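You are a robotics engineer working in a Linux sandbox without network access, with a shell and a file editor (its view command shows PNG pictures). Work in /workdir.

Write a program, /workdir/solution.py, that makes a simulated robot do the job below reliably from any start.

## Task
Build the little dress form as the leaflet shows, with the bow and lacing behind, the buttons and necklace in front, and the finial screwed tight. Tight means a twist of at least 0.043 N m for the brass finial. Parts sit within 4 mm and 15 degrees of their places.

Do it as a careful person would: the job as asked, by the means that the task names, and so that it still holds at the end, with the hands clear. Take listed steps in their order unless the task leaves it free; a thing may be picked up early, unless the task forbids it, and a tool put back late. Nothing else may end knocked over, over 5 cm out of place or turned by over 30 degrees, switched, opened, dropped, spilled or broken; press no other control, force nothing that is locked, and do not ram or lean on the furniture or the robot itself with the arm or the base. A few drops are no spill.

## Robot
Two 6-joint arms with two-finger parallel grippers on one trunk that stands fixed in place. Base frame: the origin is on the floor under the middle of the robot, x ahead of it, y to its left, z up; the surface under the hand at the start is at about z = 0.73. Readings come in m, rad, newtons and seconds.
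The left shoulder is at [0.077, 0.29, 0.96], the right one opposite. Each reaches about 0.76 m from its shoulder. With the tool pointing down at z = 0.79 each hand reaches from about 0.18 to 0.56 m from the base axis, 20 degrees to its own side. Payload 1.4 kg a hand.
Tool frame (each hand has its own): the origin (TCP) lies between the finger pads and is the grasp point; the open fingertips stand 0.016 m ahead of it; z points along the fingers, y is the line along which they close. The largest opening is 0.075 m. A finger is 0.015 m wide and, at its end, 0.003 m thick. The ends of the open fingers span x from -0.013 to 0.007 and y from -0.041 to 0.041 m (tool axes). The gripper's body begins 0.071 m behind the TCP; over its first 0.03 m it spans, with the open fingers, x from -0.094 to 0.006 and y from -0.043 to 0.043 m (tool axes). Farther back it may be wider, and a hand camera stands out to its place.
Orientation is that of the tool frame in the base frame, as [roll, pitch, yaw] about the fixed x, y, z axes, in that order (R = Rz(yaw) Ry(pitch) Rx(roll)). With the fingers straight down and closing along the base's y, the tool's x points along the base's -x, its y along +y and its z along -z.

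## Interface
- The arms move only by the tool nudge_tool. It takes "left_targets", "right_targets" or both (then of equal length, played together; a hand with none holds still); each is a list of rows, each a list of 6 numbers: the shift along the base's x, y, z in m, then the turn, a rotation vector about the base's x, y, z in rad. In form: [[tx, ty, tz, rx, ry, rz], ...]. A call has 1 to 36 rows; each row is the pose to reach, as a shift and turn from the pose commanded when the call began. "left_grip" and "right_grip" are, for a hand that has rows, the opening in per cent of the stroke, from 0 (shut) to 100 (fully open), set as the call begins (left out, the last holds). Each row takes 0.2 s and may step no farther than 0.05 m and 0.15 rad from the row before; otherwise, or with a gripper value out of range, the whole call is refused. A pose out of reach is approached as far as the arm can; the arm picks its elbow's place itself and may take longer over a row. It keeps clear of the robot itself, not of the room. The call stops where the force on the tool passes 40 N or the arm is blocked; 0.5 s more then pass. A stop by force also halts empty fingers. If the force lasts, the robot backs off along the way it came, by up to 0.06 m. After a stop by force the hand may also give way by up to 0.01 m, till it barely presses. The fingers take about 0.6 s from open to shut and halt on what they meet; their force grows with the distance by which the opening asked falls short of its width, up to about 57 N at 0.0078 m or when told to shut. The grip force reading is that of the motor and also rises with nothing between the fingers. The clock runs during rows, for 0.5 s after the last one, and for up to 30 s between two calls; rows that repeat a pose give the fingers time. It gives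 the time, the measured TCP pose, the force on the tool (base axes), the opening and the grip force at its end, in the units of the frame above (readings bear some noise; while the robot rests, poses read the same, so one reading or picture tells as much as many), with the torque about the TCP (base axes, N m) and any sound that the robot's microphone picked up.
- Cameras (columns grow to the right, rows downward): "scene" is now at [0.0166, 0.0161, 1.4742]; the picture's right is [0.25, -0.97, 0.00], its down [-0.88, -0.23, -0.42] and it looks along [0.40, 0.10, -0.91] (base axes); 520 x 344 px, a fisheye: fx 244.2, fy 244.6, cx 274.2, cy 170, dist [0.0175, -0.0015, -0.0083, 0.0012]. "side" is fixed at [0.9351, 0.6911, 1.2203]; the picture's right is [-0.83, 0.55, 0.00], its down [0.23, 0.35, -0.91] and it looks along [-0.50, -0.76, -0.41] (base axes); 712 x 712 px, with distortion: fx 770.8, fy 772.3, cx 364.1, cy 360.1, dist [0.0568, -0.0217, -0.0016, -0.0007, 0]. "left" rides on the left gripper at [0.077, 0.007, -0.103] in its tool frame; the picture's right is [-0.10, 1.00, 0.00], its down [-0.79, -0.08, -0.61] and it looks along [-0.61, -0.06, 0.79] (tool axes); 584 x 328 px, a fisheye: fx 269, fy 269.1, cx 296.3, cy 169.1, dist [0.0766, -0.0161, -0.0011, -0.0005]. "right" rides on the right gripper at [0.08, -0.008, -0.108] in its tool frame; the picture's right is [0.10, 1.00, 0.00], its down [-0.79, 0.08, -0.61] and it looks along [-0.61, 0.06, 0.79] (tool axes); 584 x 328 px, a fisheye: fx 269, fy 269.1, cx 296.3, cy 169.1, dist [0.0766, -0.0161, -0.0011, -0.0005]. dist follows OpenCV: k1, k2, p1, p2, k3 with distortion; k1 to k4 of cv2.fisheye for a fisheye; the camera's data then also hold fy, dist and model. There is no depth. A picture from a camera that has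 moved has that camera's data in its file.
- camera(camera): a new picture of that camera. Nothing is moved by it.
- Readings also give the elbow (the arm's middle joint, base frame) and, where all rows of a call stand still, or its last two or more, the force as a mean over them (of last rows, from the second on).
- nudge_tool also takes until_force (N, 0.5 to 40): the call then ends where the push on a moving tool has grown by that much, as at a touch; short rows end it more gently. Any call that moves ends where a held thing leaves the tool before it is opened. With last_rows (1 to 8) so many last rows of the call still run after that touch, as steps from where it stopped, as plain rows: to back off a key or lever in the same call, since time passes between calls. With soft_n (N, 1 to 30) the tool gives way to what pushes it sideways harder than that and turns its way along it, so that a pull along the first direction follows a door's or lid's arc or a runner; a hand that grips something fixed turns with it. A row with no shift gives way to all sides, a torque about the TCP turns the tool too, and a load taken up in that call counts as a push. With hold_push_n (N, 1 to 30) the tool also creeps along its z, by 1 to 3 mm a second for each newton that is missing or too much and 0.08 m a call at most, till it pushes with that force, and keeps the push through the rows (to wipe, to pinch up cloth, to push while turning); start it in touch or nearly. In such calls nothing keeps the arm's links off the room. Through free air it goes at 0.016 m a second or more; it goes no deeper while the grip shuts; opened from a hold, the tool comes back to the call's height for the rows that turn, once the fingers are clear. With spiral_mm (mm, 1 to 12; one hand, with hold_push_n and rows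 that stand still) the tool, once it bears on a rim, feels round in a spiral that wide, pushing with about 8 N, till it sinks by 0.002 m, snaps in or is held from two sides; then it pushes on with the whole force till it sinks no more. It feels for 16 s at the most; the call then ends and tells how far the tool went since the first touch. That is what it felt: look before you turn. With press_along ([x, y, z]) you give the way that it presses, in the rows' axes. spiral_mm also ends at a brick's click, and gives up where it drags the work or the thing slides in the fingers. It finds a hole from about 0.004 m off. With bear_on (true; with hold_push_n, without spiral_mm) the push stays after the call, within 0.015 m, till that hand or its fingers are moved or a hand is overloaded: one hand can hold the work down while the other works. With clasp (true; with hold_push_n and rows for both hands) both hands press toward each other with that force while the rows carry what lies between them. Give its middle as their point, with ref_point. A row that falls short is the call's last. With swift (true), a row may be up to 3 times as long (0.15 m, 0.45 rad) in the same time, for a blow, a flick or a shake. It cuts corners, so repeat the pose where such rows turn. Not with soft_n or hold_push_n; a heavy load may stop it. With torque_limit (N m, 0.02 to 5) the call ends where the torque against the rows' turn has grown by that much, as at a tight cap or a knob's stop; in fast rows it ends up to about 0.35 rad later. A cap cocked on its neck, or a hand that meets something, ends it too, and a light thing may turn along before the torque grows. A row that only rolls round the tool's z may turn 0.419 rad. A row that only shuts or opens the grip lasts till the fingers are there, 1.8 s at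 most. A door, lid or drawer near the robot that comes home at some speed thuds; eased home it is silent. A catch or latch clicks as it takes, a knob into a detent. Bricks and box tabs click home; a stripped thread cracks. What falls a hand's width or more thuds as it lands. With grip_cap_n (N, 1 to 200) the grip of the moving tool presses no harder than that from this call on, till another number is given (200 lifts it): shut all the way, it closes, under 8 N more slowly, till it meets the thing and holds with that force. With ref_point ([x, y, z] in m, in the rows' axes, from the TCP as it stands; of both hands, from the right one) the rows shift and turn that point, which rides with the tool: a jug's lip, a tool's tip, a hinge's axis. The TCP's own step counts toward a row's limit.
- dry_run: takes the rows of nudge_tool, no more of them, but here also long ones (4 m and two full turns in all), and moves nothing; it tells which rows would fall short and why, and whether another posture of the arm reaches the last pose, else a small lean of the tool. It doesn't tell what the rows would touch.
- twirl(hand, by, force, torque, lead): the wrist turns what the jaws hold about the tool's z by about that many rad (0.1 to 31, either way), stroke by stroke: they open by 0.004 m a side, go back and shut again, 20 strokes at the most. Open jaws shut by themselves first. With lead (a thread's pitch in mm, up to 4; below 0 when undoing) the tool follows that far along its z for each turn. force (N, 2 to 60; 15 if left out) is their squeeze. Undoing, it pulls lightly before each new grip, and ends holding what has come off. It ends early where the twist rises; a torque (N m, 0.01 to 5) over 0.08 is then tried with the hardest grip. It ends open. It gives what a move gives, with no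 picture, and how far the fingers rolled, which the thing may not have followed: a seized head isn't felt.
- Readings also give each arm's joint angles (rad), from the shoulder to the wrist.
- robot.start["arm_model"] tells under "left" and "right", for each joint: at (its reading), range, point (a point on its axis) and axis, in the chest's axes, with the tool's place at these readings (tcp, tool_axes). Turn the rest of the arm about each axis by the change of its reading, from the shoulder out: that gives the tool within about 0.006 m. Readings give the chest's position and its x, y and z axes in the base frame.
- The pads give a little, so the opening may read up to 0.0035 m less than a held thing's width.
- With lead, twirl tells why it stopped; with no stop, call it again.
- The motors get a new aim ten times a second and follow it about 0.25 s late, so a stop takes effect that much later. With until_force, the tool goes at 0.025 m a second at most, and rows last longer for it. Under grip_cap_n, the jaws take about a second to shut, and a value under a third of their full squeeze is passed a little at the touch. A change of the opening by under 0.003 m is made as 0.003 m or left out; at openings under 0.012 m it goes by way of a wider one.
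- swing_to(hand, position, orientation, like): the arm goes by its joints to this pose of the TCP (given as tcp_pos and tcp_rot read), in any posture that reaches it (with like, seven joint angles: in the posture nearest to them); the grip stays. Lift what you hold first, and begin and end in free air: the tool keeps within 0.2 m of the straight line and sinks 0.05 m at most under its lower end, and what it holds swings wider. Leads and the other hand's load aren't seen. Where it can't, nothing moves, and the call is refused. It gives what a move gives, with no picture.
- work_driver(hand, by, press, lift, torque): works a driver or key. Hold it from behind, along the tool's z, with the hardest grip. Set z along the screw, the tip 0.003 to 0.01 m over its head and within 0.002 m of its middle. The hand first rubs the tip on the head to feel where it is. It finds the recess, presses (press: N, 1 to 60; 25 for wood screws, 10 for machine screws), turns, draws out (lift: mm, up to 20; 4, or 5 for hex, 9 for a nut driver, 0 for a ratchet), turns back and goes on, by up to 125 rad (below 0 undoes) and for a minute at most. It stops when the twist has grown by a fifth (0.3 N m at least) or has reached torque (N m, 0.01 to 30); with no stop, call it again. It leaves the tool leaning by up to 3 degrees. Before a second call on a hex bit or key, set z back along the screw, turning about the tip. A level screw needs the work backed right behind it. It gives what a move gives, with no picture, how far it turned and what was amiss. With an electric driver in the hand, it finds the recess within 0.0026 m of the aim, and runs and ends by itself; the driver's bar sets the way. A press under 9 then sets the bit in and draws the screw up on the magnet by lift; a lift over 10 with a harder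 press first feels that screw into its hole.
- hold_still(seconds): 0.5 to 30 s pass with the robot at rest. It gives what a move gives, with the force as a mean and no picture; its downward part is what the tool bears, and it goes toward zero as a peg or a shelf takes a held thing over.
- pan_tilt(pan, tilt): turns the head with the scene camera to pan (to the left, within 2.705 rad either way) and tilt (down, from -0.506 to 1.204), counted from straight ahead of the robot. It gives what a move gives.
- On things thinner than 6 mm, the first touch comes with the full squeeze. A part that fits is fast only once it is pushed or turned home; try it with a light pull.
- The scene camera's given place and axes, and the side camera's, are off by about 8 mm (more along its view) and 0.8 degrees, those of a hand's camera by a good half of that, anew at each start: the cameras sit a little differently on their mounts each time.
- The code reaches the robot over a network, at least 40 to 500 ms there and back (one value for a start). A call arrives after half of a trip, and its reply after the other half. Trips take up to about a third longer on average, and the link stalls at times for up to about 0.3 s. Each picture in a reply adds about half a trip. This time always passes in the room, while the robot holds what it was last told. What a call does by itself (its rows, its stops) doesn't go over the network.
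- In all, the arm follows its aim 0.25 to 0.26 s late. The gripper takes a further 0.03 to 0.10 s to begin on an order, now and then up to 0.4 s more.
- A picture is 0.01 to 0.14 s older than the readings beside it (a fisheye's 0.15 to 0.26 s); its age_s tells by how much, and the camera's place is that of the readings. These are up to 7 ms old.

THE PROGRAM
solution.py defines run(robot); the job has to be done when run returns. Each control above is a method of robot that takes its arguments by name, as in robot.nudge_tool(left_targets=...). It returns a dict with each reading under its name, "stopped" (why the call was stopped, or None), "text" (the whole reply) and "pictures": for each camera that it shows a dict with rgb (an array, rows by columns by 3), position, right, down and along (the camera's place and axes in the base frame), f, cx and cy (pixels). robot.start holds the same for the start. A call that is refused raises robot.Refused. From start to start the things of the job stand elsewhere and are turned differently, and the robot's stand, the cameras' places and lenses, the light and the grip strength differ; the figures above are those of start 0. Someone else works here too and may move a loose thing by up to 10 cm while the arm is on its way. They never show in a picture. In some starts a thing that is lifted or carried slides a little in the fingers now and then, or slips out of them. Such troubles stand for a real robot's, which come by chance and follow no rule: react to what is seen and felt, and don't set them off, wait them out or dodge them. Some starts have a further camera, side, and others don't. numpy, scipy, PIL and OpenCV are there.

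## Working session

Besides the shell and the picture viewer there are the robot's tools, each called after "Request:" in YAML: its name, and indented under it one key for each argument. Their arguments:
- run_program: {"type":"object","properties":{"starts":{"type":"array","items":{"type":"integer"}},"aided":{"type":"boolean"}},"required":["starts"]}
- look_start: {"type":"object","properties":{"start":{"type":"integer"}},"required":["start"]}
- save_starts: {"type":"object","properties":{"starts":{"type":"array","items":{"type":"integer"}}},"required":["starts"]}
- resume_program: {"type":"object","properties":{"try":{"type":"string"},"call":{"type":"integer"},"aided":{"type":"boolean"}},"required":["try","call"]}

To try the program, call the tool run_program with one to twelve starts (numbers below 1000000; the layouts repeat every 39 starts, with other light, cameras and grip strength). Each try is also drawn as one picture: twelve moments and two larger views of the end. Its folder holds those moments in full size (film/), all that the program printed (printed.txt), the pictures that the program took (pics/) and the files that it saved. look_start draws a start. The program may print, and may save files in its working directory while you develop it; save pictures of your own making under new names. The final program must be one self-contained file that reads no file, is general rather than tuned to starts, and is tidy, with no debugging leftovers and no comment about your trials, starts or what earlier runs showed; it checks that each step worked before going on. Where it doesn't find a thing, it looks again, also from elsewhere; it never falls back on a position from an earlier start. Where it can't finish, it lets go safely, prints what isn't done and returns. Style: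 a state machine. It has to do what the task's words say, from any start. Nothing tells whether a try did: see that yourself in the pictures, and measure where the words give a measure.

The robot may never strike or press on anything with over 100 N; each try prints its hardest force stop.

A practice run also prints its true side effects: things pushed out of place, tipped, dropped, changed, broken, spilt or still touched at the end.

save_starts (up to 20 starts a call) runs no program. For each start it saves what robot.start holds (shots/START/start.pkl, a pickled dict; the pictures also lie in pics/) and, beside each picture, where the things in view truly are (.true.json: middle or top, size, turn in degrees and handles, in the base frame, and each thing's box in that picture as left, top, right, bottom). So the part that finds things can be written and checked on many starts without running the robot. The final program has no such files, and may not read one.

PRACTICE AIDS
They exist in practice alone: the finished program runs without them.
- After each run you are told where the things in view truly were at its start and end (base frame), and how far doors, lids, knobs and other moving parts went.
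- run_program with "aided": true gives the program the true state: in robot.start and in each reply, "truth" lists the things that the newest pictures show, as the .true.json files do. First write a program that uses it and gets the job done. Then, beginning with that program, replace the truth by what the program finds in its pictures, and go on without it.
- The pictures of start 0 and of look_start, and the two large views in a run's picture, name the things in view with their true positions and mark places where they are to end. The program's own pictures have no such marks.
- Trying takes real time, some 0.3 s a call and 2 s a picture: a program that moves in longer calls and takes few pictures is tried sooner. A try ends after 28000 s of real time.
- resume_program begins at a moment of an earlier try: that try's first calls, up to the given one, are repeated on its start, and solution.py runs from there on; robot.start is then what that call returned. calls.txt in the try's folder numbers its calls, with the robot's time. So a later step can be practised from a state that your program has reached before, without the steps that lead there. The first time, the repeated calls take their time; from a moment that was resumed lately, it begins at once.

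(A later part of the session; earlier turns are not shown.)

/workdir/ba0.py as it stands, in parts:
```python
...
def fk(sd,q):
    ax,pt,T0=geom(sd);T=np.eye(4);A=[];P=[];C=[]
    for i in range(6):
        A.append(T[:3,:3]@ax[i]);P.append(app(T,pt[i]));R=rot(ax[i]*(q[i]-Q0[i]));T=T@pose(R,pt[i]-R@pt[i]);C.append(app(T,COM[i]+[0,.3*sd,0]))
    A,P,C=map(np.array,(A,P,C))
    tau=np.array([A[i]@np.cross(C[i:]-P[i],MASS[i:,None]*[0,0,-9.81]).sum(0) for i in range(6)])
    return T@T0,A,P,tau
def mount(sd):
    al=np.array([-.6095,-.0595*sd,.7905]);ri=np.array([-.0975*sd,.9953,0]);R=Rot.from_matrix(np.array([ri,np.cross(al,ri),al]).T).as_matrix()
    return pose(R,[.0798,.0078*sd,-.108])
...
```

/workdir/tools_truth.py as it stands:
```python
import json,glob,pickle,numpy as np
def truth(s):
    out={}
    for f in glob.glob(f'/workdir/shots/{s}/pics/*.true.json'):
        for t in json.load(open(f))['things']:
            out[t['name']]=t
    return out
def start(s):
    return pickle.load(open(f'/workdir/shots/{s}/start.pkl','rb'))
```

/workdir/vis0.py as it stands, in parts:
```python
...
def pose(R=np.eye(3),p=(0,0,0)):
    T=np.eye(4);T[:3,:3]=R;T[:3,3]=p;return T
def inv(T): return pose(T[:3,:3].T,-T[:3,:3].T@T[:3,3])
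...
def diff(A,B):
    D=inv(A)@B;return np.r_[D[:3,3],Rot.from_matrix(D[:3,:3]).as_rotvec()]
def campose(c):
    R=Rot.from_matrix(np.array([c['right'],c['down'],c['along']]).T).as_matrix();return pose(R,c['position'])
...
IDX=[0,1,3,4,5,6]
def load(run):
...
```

View /tmp/a.png

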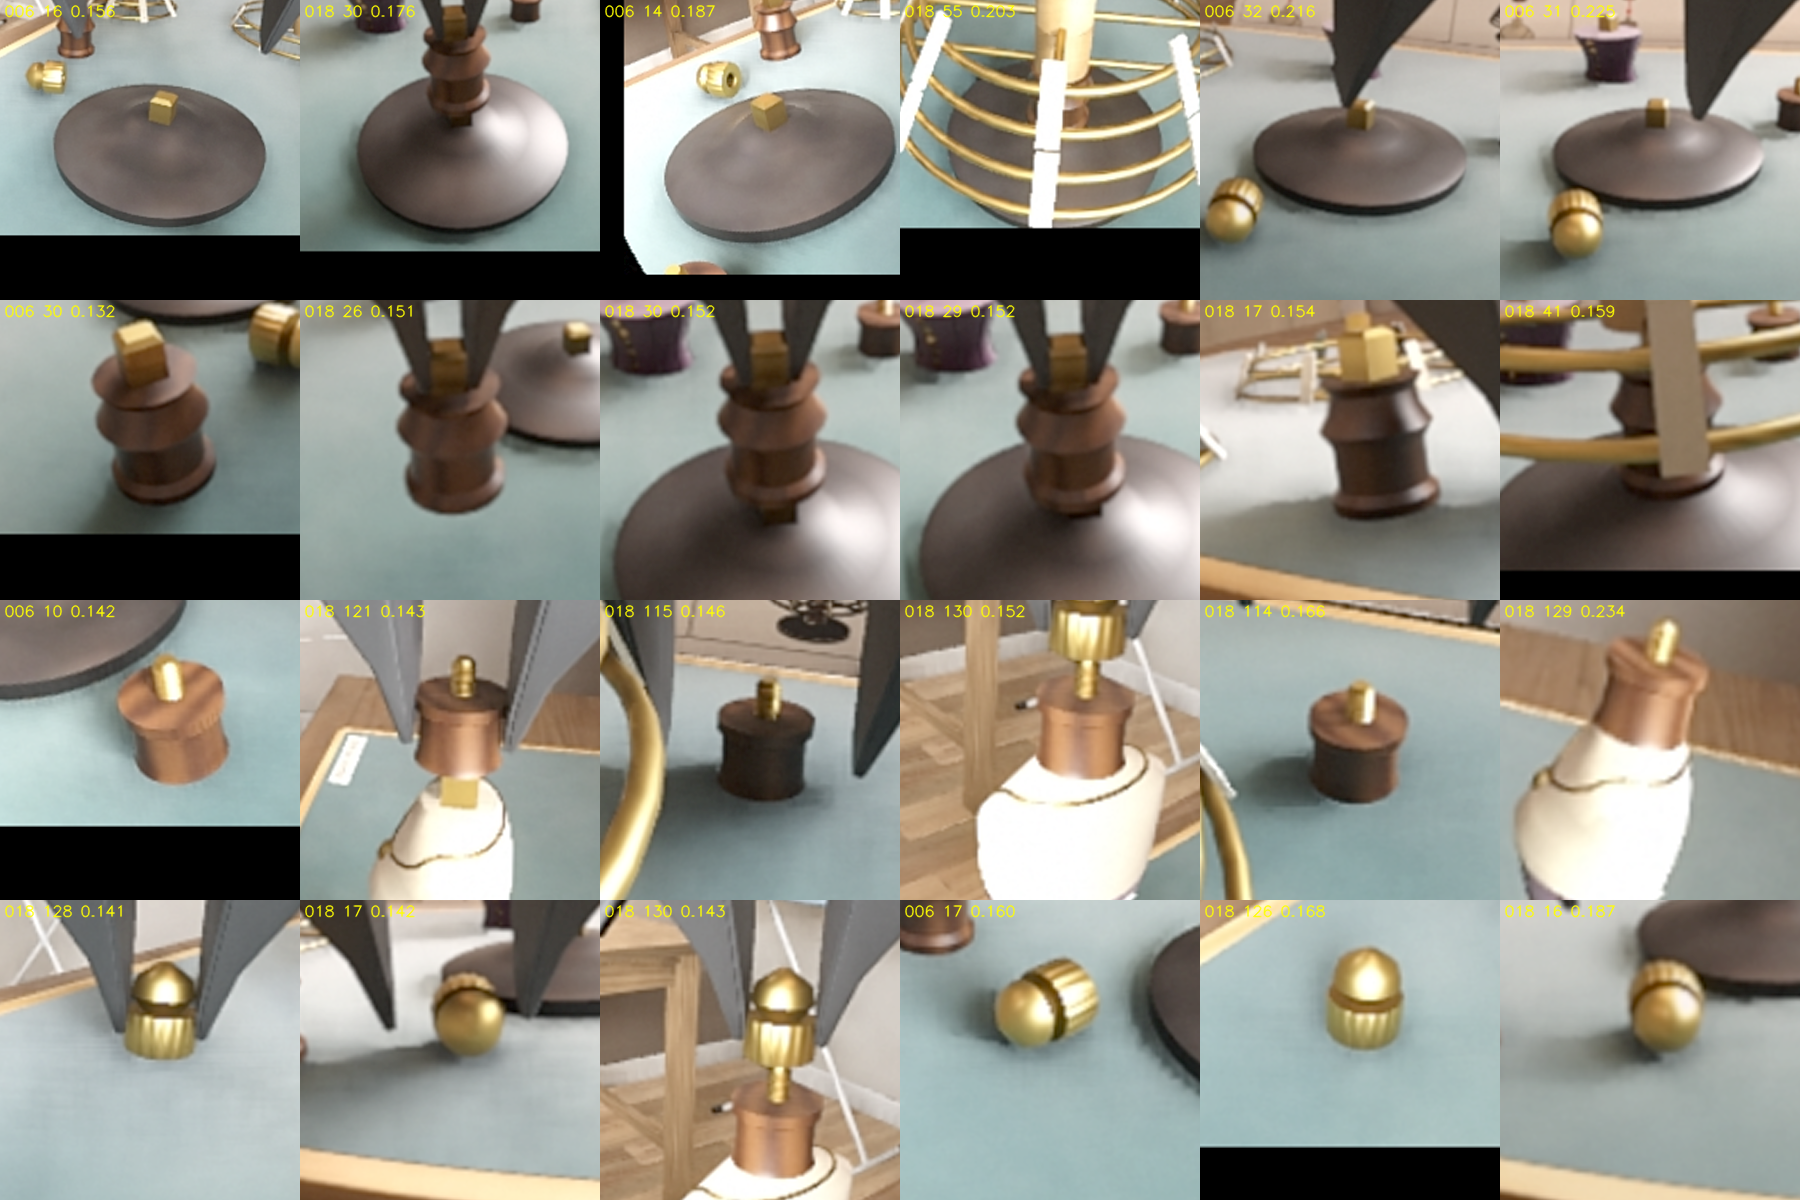

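View /tmp/b.png

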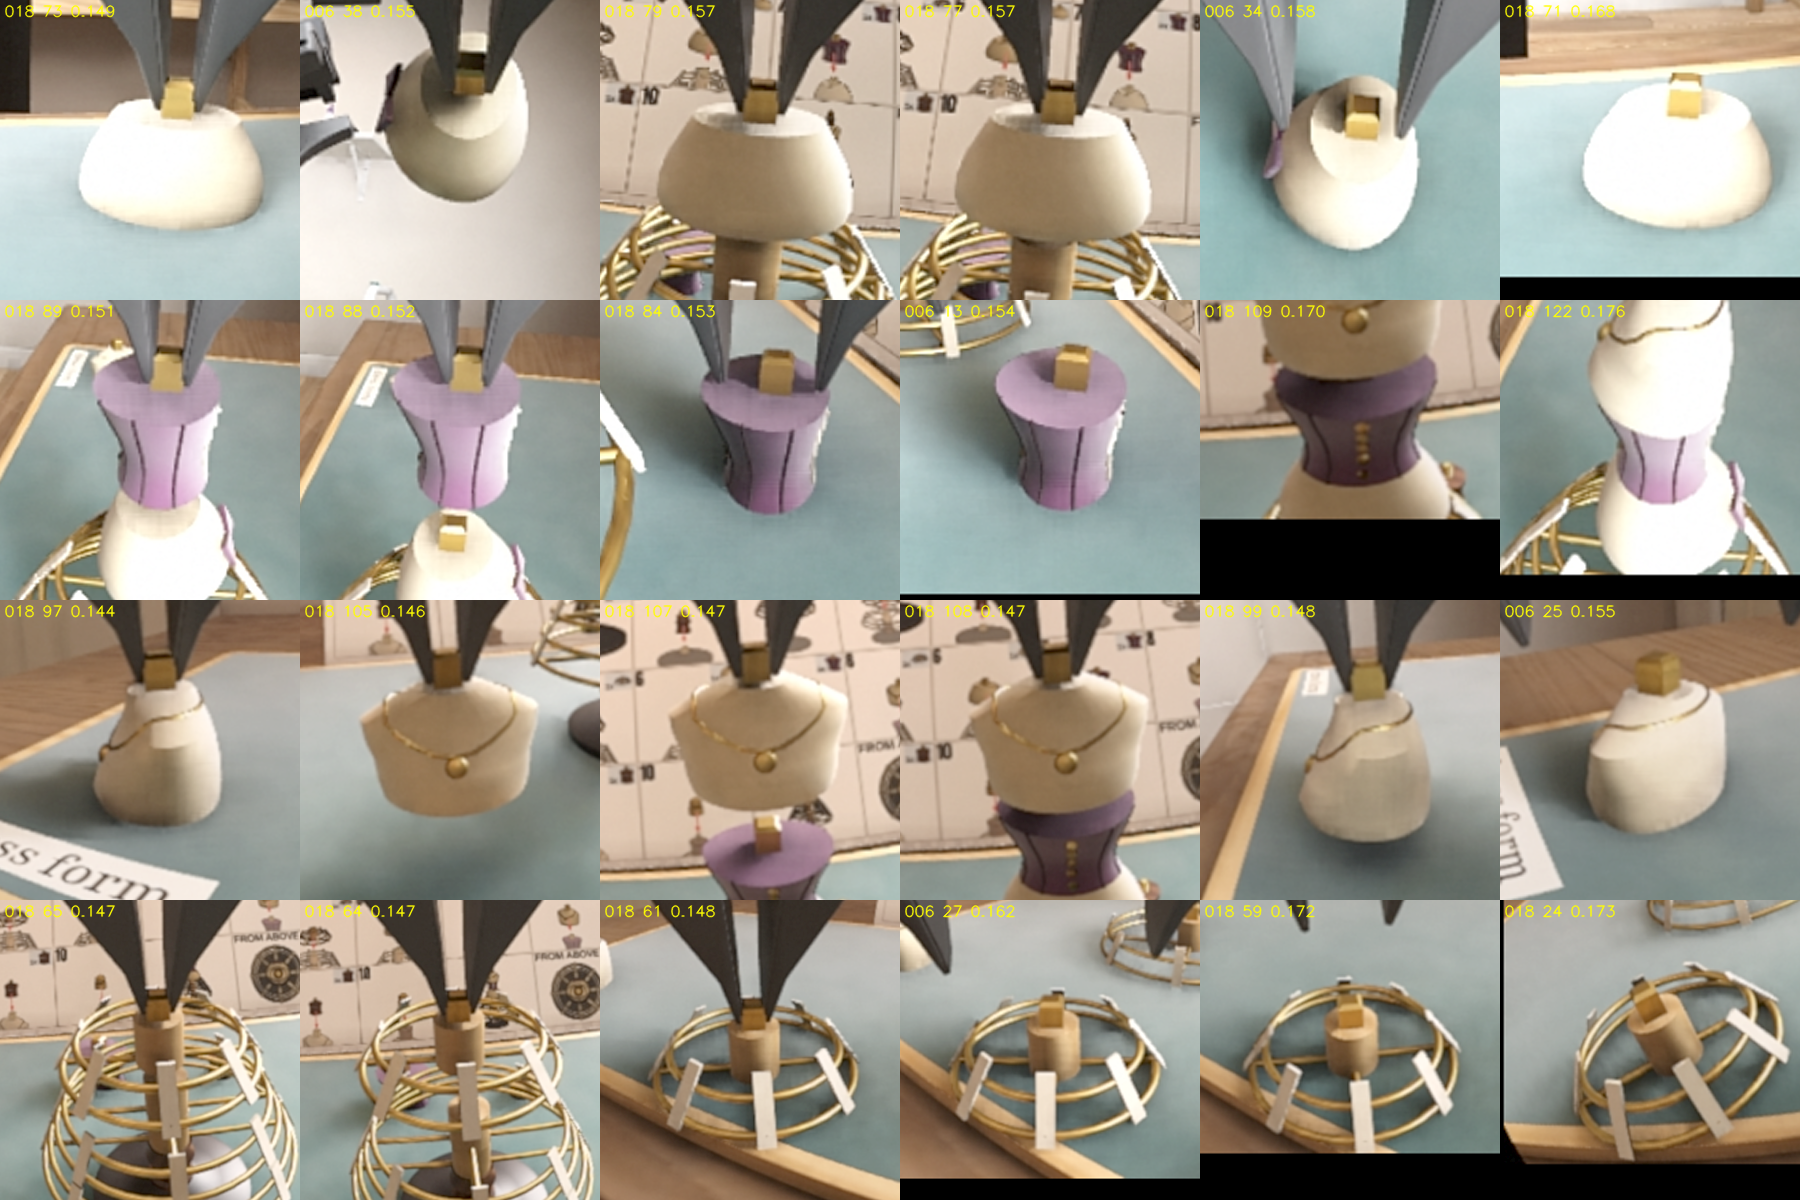

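```bash
cd /workdir; cat fit0.py; cat > /tmp/q.py <<'EOF'
import sys; sys.path.insert(0,'/workdir')
from tools_truth import *
from vis0 import *
from ba0 import fk,mount
np.set_printoptions(precision=4,suppress=True,linewidth=170)
for h,sd in (('left',1),('right',-1)):
    M=[];E=[]
    for s in range(39):
        d=start(s);T=pose(Rot.from_euler('xyz',d[h+'_tcp_rot']).as_matrix(),d[h+'_tcp_pos'])
        M.append(diff(mount(sd),inv(T)@campose(d['pictures'][h])));E.append(diff(T,fk(sd,np.array(d[h+'_joint angles'])[IDX])[0]))
    print(h,np.mean(M,0),np.std(M,0),'\n',np.mean(E,0),np.std(E,0))
print([(start(s)['head pan, tilt'],start(s)['left_tcp_pos'],start(s)['right_tcp_pos']) for s in range(0,39,5)])
print({k:(v if k!='rgb' else v.shape) for k,v in start(3)['pictures']['left'].items()})
print({k:(v if k!='rgb' else v.shape) for k,v in start(3)['pictures']['scene'].items()})
print({(start(s)['pictures']['left']['f'],start(s)['pictures']['scene']['f'],start(s)['pictures']['left']['model'],start(s)['pictures']['scene']['model']) for s in range(39)})
L=pickle.load(open('runs/005_start2/log.pkl','rb'));print([ (k,{a:b for a,b in r['pictures'][k['camera']].items() if a!='rgb'}) for n,k,r in L if n=='camera'][0])
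EOF
python /tmp/q.py
```

```text
from vis0 import *
from scipy.ndimage import gaussian_filter1d as g1
def prep(v):
    im=v['c']['rgb'].astype(np.float32);v['im']=im
    m=np.zeros(im.shape[:2],np.uint8)
    pl=np.array([[212,122],[232,130],[228,250],[300,275],[352,275],[355,140],[380,135],[500,270],[500,328],[70,328],[75,270],[120,205]])
    if v['h']=='left': pl=np.array([[584,0]])+pl*[-1,1]+[8,0]
    cv2.fillPoly(m,[pl.astype(np.int32)],1);m=cv2.dilate(m,np.ones((15,15),np.uint8))
    yy,xx=np.mgrid[:328,:584];m[np.hypot(xx-296,yy-169)>300]=1
    v['mask']=m
def profiles(im,uv,n,L,ds=0.5):
    d=np.arange(-L,L+1e-6,ds);t=np.c_[-n[:,1],n[:,0]];out=0
    for a in (-1,0,1):
        g=(uv[:,None]+d[None,:,None]*n[:,None]+a*t[:,None]).astype(np.float32)
        out=out+cv2.remap(im,g[...,0],g[...,1],cv2.INTER_CUBIC,borderMode=cv2.BORDER_REPLICATE)
    return d,out/3
def peaks(d,s,K=3):
    m=np.zeros_like(s);ok=(s[:,1:-1]>s[:,:-2])&(s[:,1:-1]>=s[:,2:]);m[:,1:-1]=np.where(ok,s[:,1:-1],0).clip(0)
    i=np.argsort(-m,1)[:,:K].clip(1,len(d)-2);r=np.arange(len(s))[:,None]
    a,b,c=s[r,i-1],s[r,i],s[r,i+1];o=((a-c)/(2*np.minimum(a-2*b+c,-1e-9))).clip(-.5,.5)
    return d[i]+o*(d[1]-d[0]),m[r,i]
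def measure(v,uv,n,kind,L,wpx=None):
    d,p=profiles(v['im'],uv,n,L+3)
    lg=np.log(p.clip(0)+12);warm=lg[...,0]-.5*(lg[...,1]+lg[...,2])
    if kind=='board':
        lin=(p.clip(0)/255)**2.2
        s=g1(warm,2,axis=1,order=1)*10
        if L<5:
            s2=g1(lin[...,0]**.75,1.5,axis=1,order=1);s=s2/(g1(lin[...,0]**.75,6,axis=1)+.01)*4*(g1(s,3,axis=1)>0.1)
        o,w=peaks(d,s);return o,(w/0.5).clip(0,1)**2
    if kind=='wire':
        y=(p[...,0]-p[...,2]*.9)/(g1(p.mean(-1),8,axis=1)+15)
        sg=max(1.6,np.median(wpx)*.8)
        s=-g1(y,sg,axis=1,order=2)*sg*sg
        o,w=peaks(d,s);return o,(w/0.08).clip(0,1)**2
    lin=(p.clip(0)/255)**1.6
    g=np.linalg.norm(g1(lin,1.5,axis=1,order=1),axis=-1)/(g1(lin.mean(-1),6,axis=1)+.02)
    o,w=peaks(d,g);return o,(w/0.1).clip(0,1)**2
def circle(r,z,N):
    a=np.arange(N)*2*np.pi/N;return np.c_[r*np.cos(a),r*np.sin(a),z+0*a],np.c_[-np.sin(a),np.cos(a),0*a]
def seg(a,b,N):
    a=np.array(a,float);b=np.array(b,float);t=(np.arange(N)+.5)/N;return a+t[:,None]*(b-a),np.tile((b-a)/np.linalg.norm(b-a),(N,1))
S0=dict(bx=.422,by=.157,fr=.047,fz0=0.0005,fz1=.004,
 Lr0=.067,Lr1=.061,Mr0=.056,Mr1=.050,Sr0=.044,Sr1=.036,Lz0=.0015,Mz0=.0015,Sz0=.0015,Lz1=.013,Mz1=.013,Sz1=.013,Lzs=.0015,Mzs=.0015,Szs=.0015,Lze=.0015,Mze=.0015,Sze=.0015)
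def model(name,S):
    if 'board' in name:
        x,y=S['bx'],S['by'];c=[(-x,-y,.009),(x,-y,.009),(x,y,.009),(-x,y,.009)]
        l=[seg(c[i],c[(i+1)%4],90 if i%2==0 else 34) for i in range(4)];kind='board'
    elif 'foot' in name:
        l=[circle(S['fr'],S['fz0'],80),circle(S['fr'],S['fz1'],80)];kind='edge'
    else:
        k=name[0].upper();l=[circle(S[k+'r0'],S[k+'z0'],96),circle(S[k+'r1'],S[k+'z1'],96)];kind='wire'
        for i in range(4):
            a=i*np.pi/2;u=np.array([np.cos(a),np.sin(a),0]);l.append(seg(u*.016+[0,0,S[k+'zs']],u*(S0[k+'r1']-.006)+[0,0,S[k+'ze']],10))
    return np.vstack([a for a,b in l]),np.vstack([b for a,b in l]),kind
def observe(v,T,name,S,L):
    P,tg,kind=model(name,S);M=inv(v['T'])@T;Pc=app(M,P);uv,J=proj(v['c'],Pc,True)
    t=np.einsum('nij,nj->ni',J,tg@M[:3,:3].T);n=np.c_[t[:,1],-t[:,0]]/np.linalg.norm(t,axis=1)[:,None]
    out=np.c_[tg[:,1],-tg[:,0],0*tg[:,0]];n*=np.sign(np.einsum('ni,nij,nj->n',n,J,out@M[:3,:3].T))[:,None]
    ok=(uv[:,0]>4)&(uv[:,0]<579)&(uv[:,1]>4)&(uv[:,1]<323)
    ok[ok]=v['mask'][uv[ok,1].astype(int),uv[ok,0].astype(int)]==0
    eye=inv(M)[:3,3]
    if 'foot' in name:
        f=((eye-P)*out).sum(1)>0;ok&=np.where(np.arange(160)<80,f,~f)
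    if 'hoop' in name:
        gap=np.linalg.norm(uv[:96,None]-uv[None,96:192],axis=-1);ok[:96]&=gap.min(1)>5;ok[96:192]&=gap.min(0)>5
    i=np.nonzero(ok)[0]
    if len(i)<5: return None
    o,w=measure(v,uv[i],n[i],kind,L,.0024*269/np.linalg.norm(Pc[i],axis=1))
    return dict(name=name,i=i,n=n[i],d=(uv[i]*n[i]).sum(1)[:,None]+o,w=w)
def resid(v,T,ob,S,sig):
    P=model(ob['name'],S)[0][ob['i']];M=inv(v['T'])@T;Pc=app(M,P);uv,J=proj(v['c'],Pc,True)
    g=np.einsum('ni,nij->nj',ob['n'],J);e=ob['d']-(uv*ob['n']).sum(1)[:,None]
    k=ob['w']*np.exp(-.5*(e/sig)**2);s=k.sum(1);r=(k*e).sum(1)/(s+1e-12);w=s/(s+.15)
    go=g@M[:3,:3]
    return r,w,-np.c_[g,np.cross(Pc,g)],np.c_[go,np.cross(P,go)],go
NAMES=['teal project board','cast foot','large skirt hoop','middle skirt hoop','small skirt hoop']
def fitview(v,W,S,sched,T0):
    for L,sigs,names in sched:
        obs=[o for o in (observe(v,W[n],n,S,L) for n in names) if o]
        for sig in sigs:
            H=np.diag([1/.01**2]*3+[1/.05**2]*3);b=H@diff(v['T'],T0)
            for ob in obs:
                r,w,J,_,_=resid(v,W[ob['name']],ob,S,sig);w=w/sig**2;H+=J.T@(J*w[:,None]);b+=J.T@(w*r)
            v['T']=v['T']@step(np.linalg.solve(H,b))
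    v['obs']=obs;v['H']=H
def show(v,W,S,s=1):
    im=cv2.resize(v['c']['rgb'][:,:,::-1],None,fx=s,fy=s,interpolation=cv2.INTER_CUBIC)
    for ob in v['obs']:
        r,w,*_=resid(v,W[ob['name']],ob,S,1);uv=proj(v['c'],app(inv(v['T'])@W[ob['name']],model(ob['name'],S)[0][ob['i']]))
        draw(im,uv[w>.5],(0,0,255),s);draw(im,uv[w<=.5],(255,0,0),s)
    return im
if __name__=='__main__':
    import sys
    from mont import mont
    V,T,L=load(sys.argv[1]);W={n:tpose(T[n]) for n in NAMES};S=dict(S0)
    for v in V:
        prep(v);v['T']=campose(v['c']);T0=v['T'].copy()
        fitview(v,W,S,[(30,[12,12,8,8,5,5],NAMES[:1]),(15,[6,6,4,4,3],NAMES[:2]),(8,[3,3,2,2,1.5],NAMES[:2]),(4,[1.5,1,1],NAMES)],T0)
    pickle.dump((V,W),open('/tmp/f.pkl','wb'))
    mont([show(V[i],W,S,1.5) for i in (1,20,30,40,57,66)],2,'pics/a.png')
left [-0.     -0.0002  0.0004  0.0003  0.0002 -0.0001] [0.0003 0.0004 0.0012 0.001  0.0011 0.001 ] 
 [ 0.0001  0.0001 -0.     -0.0002  0.0002 -0.0002] [0.0002 0.0002 0.0003 0.0009 0.0013 0.0011]
right [ 0.      0.     -0.0001  0.0003  0.0002 -0.0002] [0.0006 0.0005 0.0004 0.001  0.001  0.001 ] 
 [-0.      0.0001 -0.      0.0001  0.0002 -0.0002] [0.0002 0.0002 0.0002 0.001  0.0011 0.001 ]
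[([0.251, 1.14], [0.3124, 0.1184, 0.9594], [0.3058, -0.1329, 0.9595]), ([-0.386, 0.984], [0.2888, 0.4197, 0.9582], [0.3208, -0.2298, 1.007]), ([-0.269, 1.201], [0.3135, 0.1173, 0.9592], [0.3528, -0.1756, 0.9593]), ([-0.506, 0.949], [0.2692, 0.0453, 0.9915], [0.3266, -0.2743, 0.959]), ([0.03, 0.916], [0.2741, 0.4412, 0.9986], [0.3442, -0.1931, 0.9593]), ([-0.11, 0.949], [0.3215, 0.0909, 0.9593], [0.3243, -0.2252, 0.959]), ([-0.62, 0.97], [0.2643, 0.0681, 1.0035], [0.3219, -0.2294, 1.002]), ([0.513, 0.965], [0.3095, 0.1247, 0.9953], [0.3273, -0.5233, 0.9562])]
{'position': array([0.238 , 0.1115, 1.0667]), 'right': array([0.0994, 0.9951, 0.0022]), 'down': array([ 0.7859, -0.0799,  0.6131]), 'along': array([ 0.6103, -0.0592, -0.7899]), 'f': 269.0, 'cx': 296.3, 'cy': 169.1, 'fy': 269.1, 'dist': array([ 0.0766, -0.0161, -0.0011, -0.0005]), 'model': 'fisheye', 'age_s': 0.227, 'rgb': (328, 584, 3)}
{'position': array([0.027 , 0.021 , 1.4846]), 'right': array([ 0.277 , -0.9609,  0.    ]), 'down': array([-0.804 , -0.2318, -0.5475]), 'along': array([ 0.5261,  0.1517, -0.8368]), 'f': 244.2, 'cx': 274.2, 'cy': 170.0, 'fy': 244.6, 'dist': array([ 0.0175, -0.0015, -0.0083,  0.0012]), 'model': 'fisheye', 'age_s': 0.228, 'rgb': (344, 520, 3)}
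{(269.0, 244.2, 'fisheye', 'fisheye')}
({'camera': 'scene'}, {'position': array([ 0.0383, -0.0285,  1.502 ]), 'right': array([-0.3208, -0.9471,  0.    ]), 'down': array([-0.6664,  0.2257, -0.7106]), 'along': array([ 0.673 , -0.228 , -0.7036]), 'f': 244.2, 'cx': 274.2, 'cy': 170.0, 'fy': 244.6, 'dist': array([ 0.0175, -0.0015, -0.0083,  0.0012]), 'model': 'fisheye', 'age_s': 0.202})
```

```bash
cd /workdir; ls; ls runs; wc -l *.py exp/*.py
```

```text
__pycache__
ba0.py
ba1.py
exp
fit0.py
kin0.py
kin1.py
mont.py
pics
runs
shots
solution.py
start0
tagged.py
tools_truth.py
vis0.py
003_start6
004_start6
005_start1
005_start2
006_start2
007_start2
008_start2
009_start2
010_start2
011_start2
012_start2
013_start2
014_start2
015_start2
016_start2
017_start2
018_start2
019_start2
020_start2
021_start2
022_start2
   89 ba0.py
   21 ba1.py
  101 fit0.py
   35 kin0.py
   47 kin1.py
   14 mont.py
   25 solution.py
    5 tagged.py
    9 tools_truth.py
   49 vis0.py
   65 exp/build.py
   74 exp/common.py
  534 total
```

```bash
cd /workdir; cat kin1.py vis0.py tagged.py mont.py tools_truth.py
```

```text
import numpy as np
from scipy.spatial.transform import Rotation as Rot
LO=np.array([-2.583,-1.536,0.035,-1.536,0.035,-2.059]);HI=np.array([3.019,2.059,3.054,1.536,3.107,2.059])
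L1=0.264;L2=np.hypot(0.245,0.06);A2=np.arctan2(0.06,0.245)
def ik(side,p,R):
    # side=+1 left, -1 right
    x,y,z=R.T
    W=p-0.1663*z-0.044*x
    dx,dy=W[0]-0.06,W[1]-0.3*side
    az=np.arctan2(dy,dx);er=np.array([np.cos(az),np.sin(az),0]);et=np.array([-np.sin(az),np.cos(az),0])
    u=z-(z@et)*et;u/=np.linalg.norm(u)     # link direction in plane
    P=W-0.074*u
    r=(P[:2]-[0.06,0.3*side])@er[:2]-0.02;h=P[2]-0.96
    D=np.hypot(r,h);c=(D*D-L1*L1-L2*L2)/(2*L1*L2)
    if abs(c)>1: return None
    e=np.arccos(c)
    a1=np.arctan2(r,h)-np.arctan2(L2*np.sin(e),L1+L2*np.cos(e))
    q2=a1;q3=e+A2
    pitch=np.arctan2(u@er,u[2])%(2*np.pi)  # from up
    q4=pitch-q2-q3
    a6=np.cross(et,-u)*1.0
    # joint5 axis = et x (-u) -> +x when u down
    s=np.arcsin(z@et)
    q5=np.pi/2+s*side
    x0=-a6;y0=np.cross(z,x0)
    roll=np.arctan2(x@y0,x@x0)
    return np.array([-az*side,q2,q3,q4,q5,-roll*side])
def ok(q,m=0.05): return q is not None and (q>LO+m).all() and (q<HI-m).all()
def toolR(az,tilt):
    return (Rot.from_euler('z',az)*Rot.from_euler('y',-tilt)).as_matrix()@np.diag([-1.,1,-1])
if __name__=='__main__':
    from kin0 import *
    d=start(0)
    for h,sd in (('left',1),('right',-1)):
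        k=Kin(d['arm_model'][h])
        for i in range(3):
            q=np.array([0.3,0.3,1.4,0.9,1.3,0.5])+np.random.randn(6)*.2
            p,R=k.fk(q);print((ik(sd,p,R)-q).round(3))
    print('radial reach of TCP from the arm base axis, by z and tilt (az radial, and az +-90 for vertical)')
    for z in (0.75,0.77,0.8,0.85,0.9,0.95,1.0,1.03,1.06):
        s=f'z={z:.2f} '
        for az,tilt in [(0,-30),(0,0),(90,0),(0,15),(0,30),(0,45),(0,60),(0,75),(0,90)]:
            rs=[r for r in np.arange(0.05,0.85,0.005) if ok(ik(1,np.array([0.06+r,0.3,z]),toolR(np.radians(az),np.radians(tilt))))]
            s+=f'|{az},{tilt}: '+(f'{min(rs):.2f}-{max(rs):.2f} ' if rs else ' --  ')
        print(s)
    for st in range(0,39,4):
        d=start(st); print([(c,p['f'],p['cx'],p['rgb'].shape[:2]) for c,p in d['pictures'].items()])
import numpy as np, cv2, pickle
from scipy.spatial.transform import Rotation as Rot
def rot(v): return cv2.Rodrigues(np.asarray(v,float))[0]
def rz(a): return rot([0,0,a])
def pose(R=np.eye(3),p=(0,0,0)):
    T=np.eye(4);T[:3,:3]=R;T[:3,3]=p;return T
def inv(T): return pose(T[:3,:3].T,-T[:3,:3].T@T[:3,3])
def app(T,P): return P@T[:3,:3].T+T[:3,3]
def step(d): return pose(rot(d[3:]),d[:3])
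def diff(A,B):
    D=inv(A)@B;return np.r_[D[:3,3],Rot.from_matrix(D[:3,:3]).as_rotvec()]
def campose(c):
    R=Rot.from_matrix(np.array([c['right'],c['down'],c['along']]).T).as_matrix();return pose(R,c['position'])
def proj(c,P,jac=False):
    x,y,z=P[...,0],P[...,1],P[...,2];r=np.hypot(x,y)+1e-9;th=np.arctan2(r,z);k=c['dist'];t2=th*th
    if c['model']!='fisheye':
        a=x/z;b=y/z;r2=a*a+b*b;s=1+k[0]*r2+k[1]*r2*r2
        return np.stack([c['f']*(a*s+2*k[2]*a*b+k[3]*(r2+2*a*a))+c['cx'],c['fy']*(b*s+k[2]*(r2+2*b*b)+2*k[3]*a*b)+c['cy']],-1)
    td=th*(1+t2*(k[0]+t2*(k[1]+t2*(k[2]+t2*k[3]))));s=td/r
    uv=np.stack([c['f']*s*x+c['cx'],c['fy']*s*y+c['cy']],-1)
    if not jac: return uv
    dd=1+t2*(3*k[0]+t2*(5*k[1]+t2*(7*k[2]+t2*9*k[3])));n2=r*r+z*z
    dsr=(dd*z/n2-s)/r;dsz=-dd/n2
    ds=np.stack([dsr*x/r,dsr*y/r,dsz],-1)
    J=np.stack([x[:,None]*ds,y[:,None]*ds],1);J[:,0,0]+=s;J[:,1,1]+=s
    J[:,0]*=c['f'];J[:,1]*=c['fy']
    return uv,J
def rays(c,uv):
    a=(uv[...,0]-c['cx'])/c['f'];b=(uv[...,1]-c['cy'])/c['fy'];td=np.hypot(a,b)+1e-12;th=td.copy();k=c['dist']
    for _ in range(8):
        t2=th*th;th=td/(1+t2*(k[0]+t2*(k[1]+t2*(k[2]+t2*k[3]))))
    s=np.sin(th)/td;return np.stack([a*s,b*s,np.cos(th)],-1)
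IDX=[0,1,3,4,5,6]
def load(run):
    L=pickle.load(open(f'/workdir/runs/{run}/log.pkl','rb'));V=[];last=L[0][2];prev={};hist={'left':[],'right':[]}
    for name,k,r in L:
        if 't' in r:
            last=r
            for h in hist: hist[h].append(np.array(r[h+'_joint angles'])[IDX])
        if name=='camera' and k['camera'] in hist:
            h=k['camera'];V.append(dict(h=h,c=r['pictures'][h],q=hist[h][-1],qp=hist[h][-2],w=last[h+'_width'],force=np.r_[last[h+'_ft_force'],last[h+'_wrist_torque']],tool=pose(Rot.from_euler('xyz',last[h+'_tcp_rot']).as_matrix(),last[h+'_tcp_pos'])))
    T={}
    for name,k,r in L:
        for t in r.get('truth',[]): T.setdefault(t['name'],t)
    return V,T,L
def tpose(t): return pose(rz(np.radians(t['yaw'])),[*t['centre'][:2],t['foot_top_z'][0]])
def draw(im,uv,col,s=1):
    for u in uv:
        if np.all(np.abs(u)<5000): cv2.circle(im,tuple(int(round(((a+.5)*s-.5)*8)) for a in u),6,col,-1,cv2.LINE_AA,3)
import pickle,sys,cv2,numpy as np
from mont import mont
def pics(run):
    L=pickle.load(open(f'/workdir/runs/{run}/log.pkl','rb'))
    return [(r.get('tag',''),k['camera'],r['pictures'][k['camera']]['rgb'][:,:,::-1].copy(),r) for n,k,r in L if n=='camera']
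import cv2,sys,numpy as np,glob
def mont(ims,cols,out,scale=1.0,labels=None):
    L=[]
    H=max(i.shape[0] for i in ims);W=max(i.shape[1] for i in ims)
    for k,im in enumerate(ims):
        c=np.zeros((H,W,3),np.uint8);c[:im.shape[0],:im.shape[1]]=im if im.ndim==3 else im[...,None]
        if scale!=1: c=cv2.resize(c,None,fx=scale,fy=scale,interpolation=cv2.INTER_CUBIC if scale>1 else cv2.INTER_AREA)
        if labels: cv2.putText(c,str(labels[k]),(4,16),0,0.5,(0,255,255),1,cv2.LINE_AA)
        L.append(c)
    while len(L)%cols: L.append(L[0]*0)
    cv2.imwrite(out,np.vstack([np.hstack(L[i:i+cols]) for i in range(0,len(L),cols)]))
if __name__=='__main__':
    fs=sys.argv[4:]
    mont([cv2.imread(f) for f in fs],int(sys.argv[2]),sys.argv[1],float(sys.argv[3]),[f.split('/')[-1] for f in fs])
import json,glob,pickle,numpy as np
def truth(s):
    out={}
    for f in glob.glob(f'/workdir/shots/{s}/pics/*.true.json'):
        for t in json.load(open(f))['things']:
            out[t['name']]=t
    return out
def start(s):
    return pickle.load(open(f'/workdir/shots/{s}/start.pkl','rb'))
```

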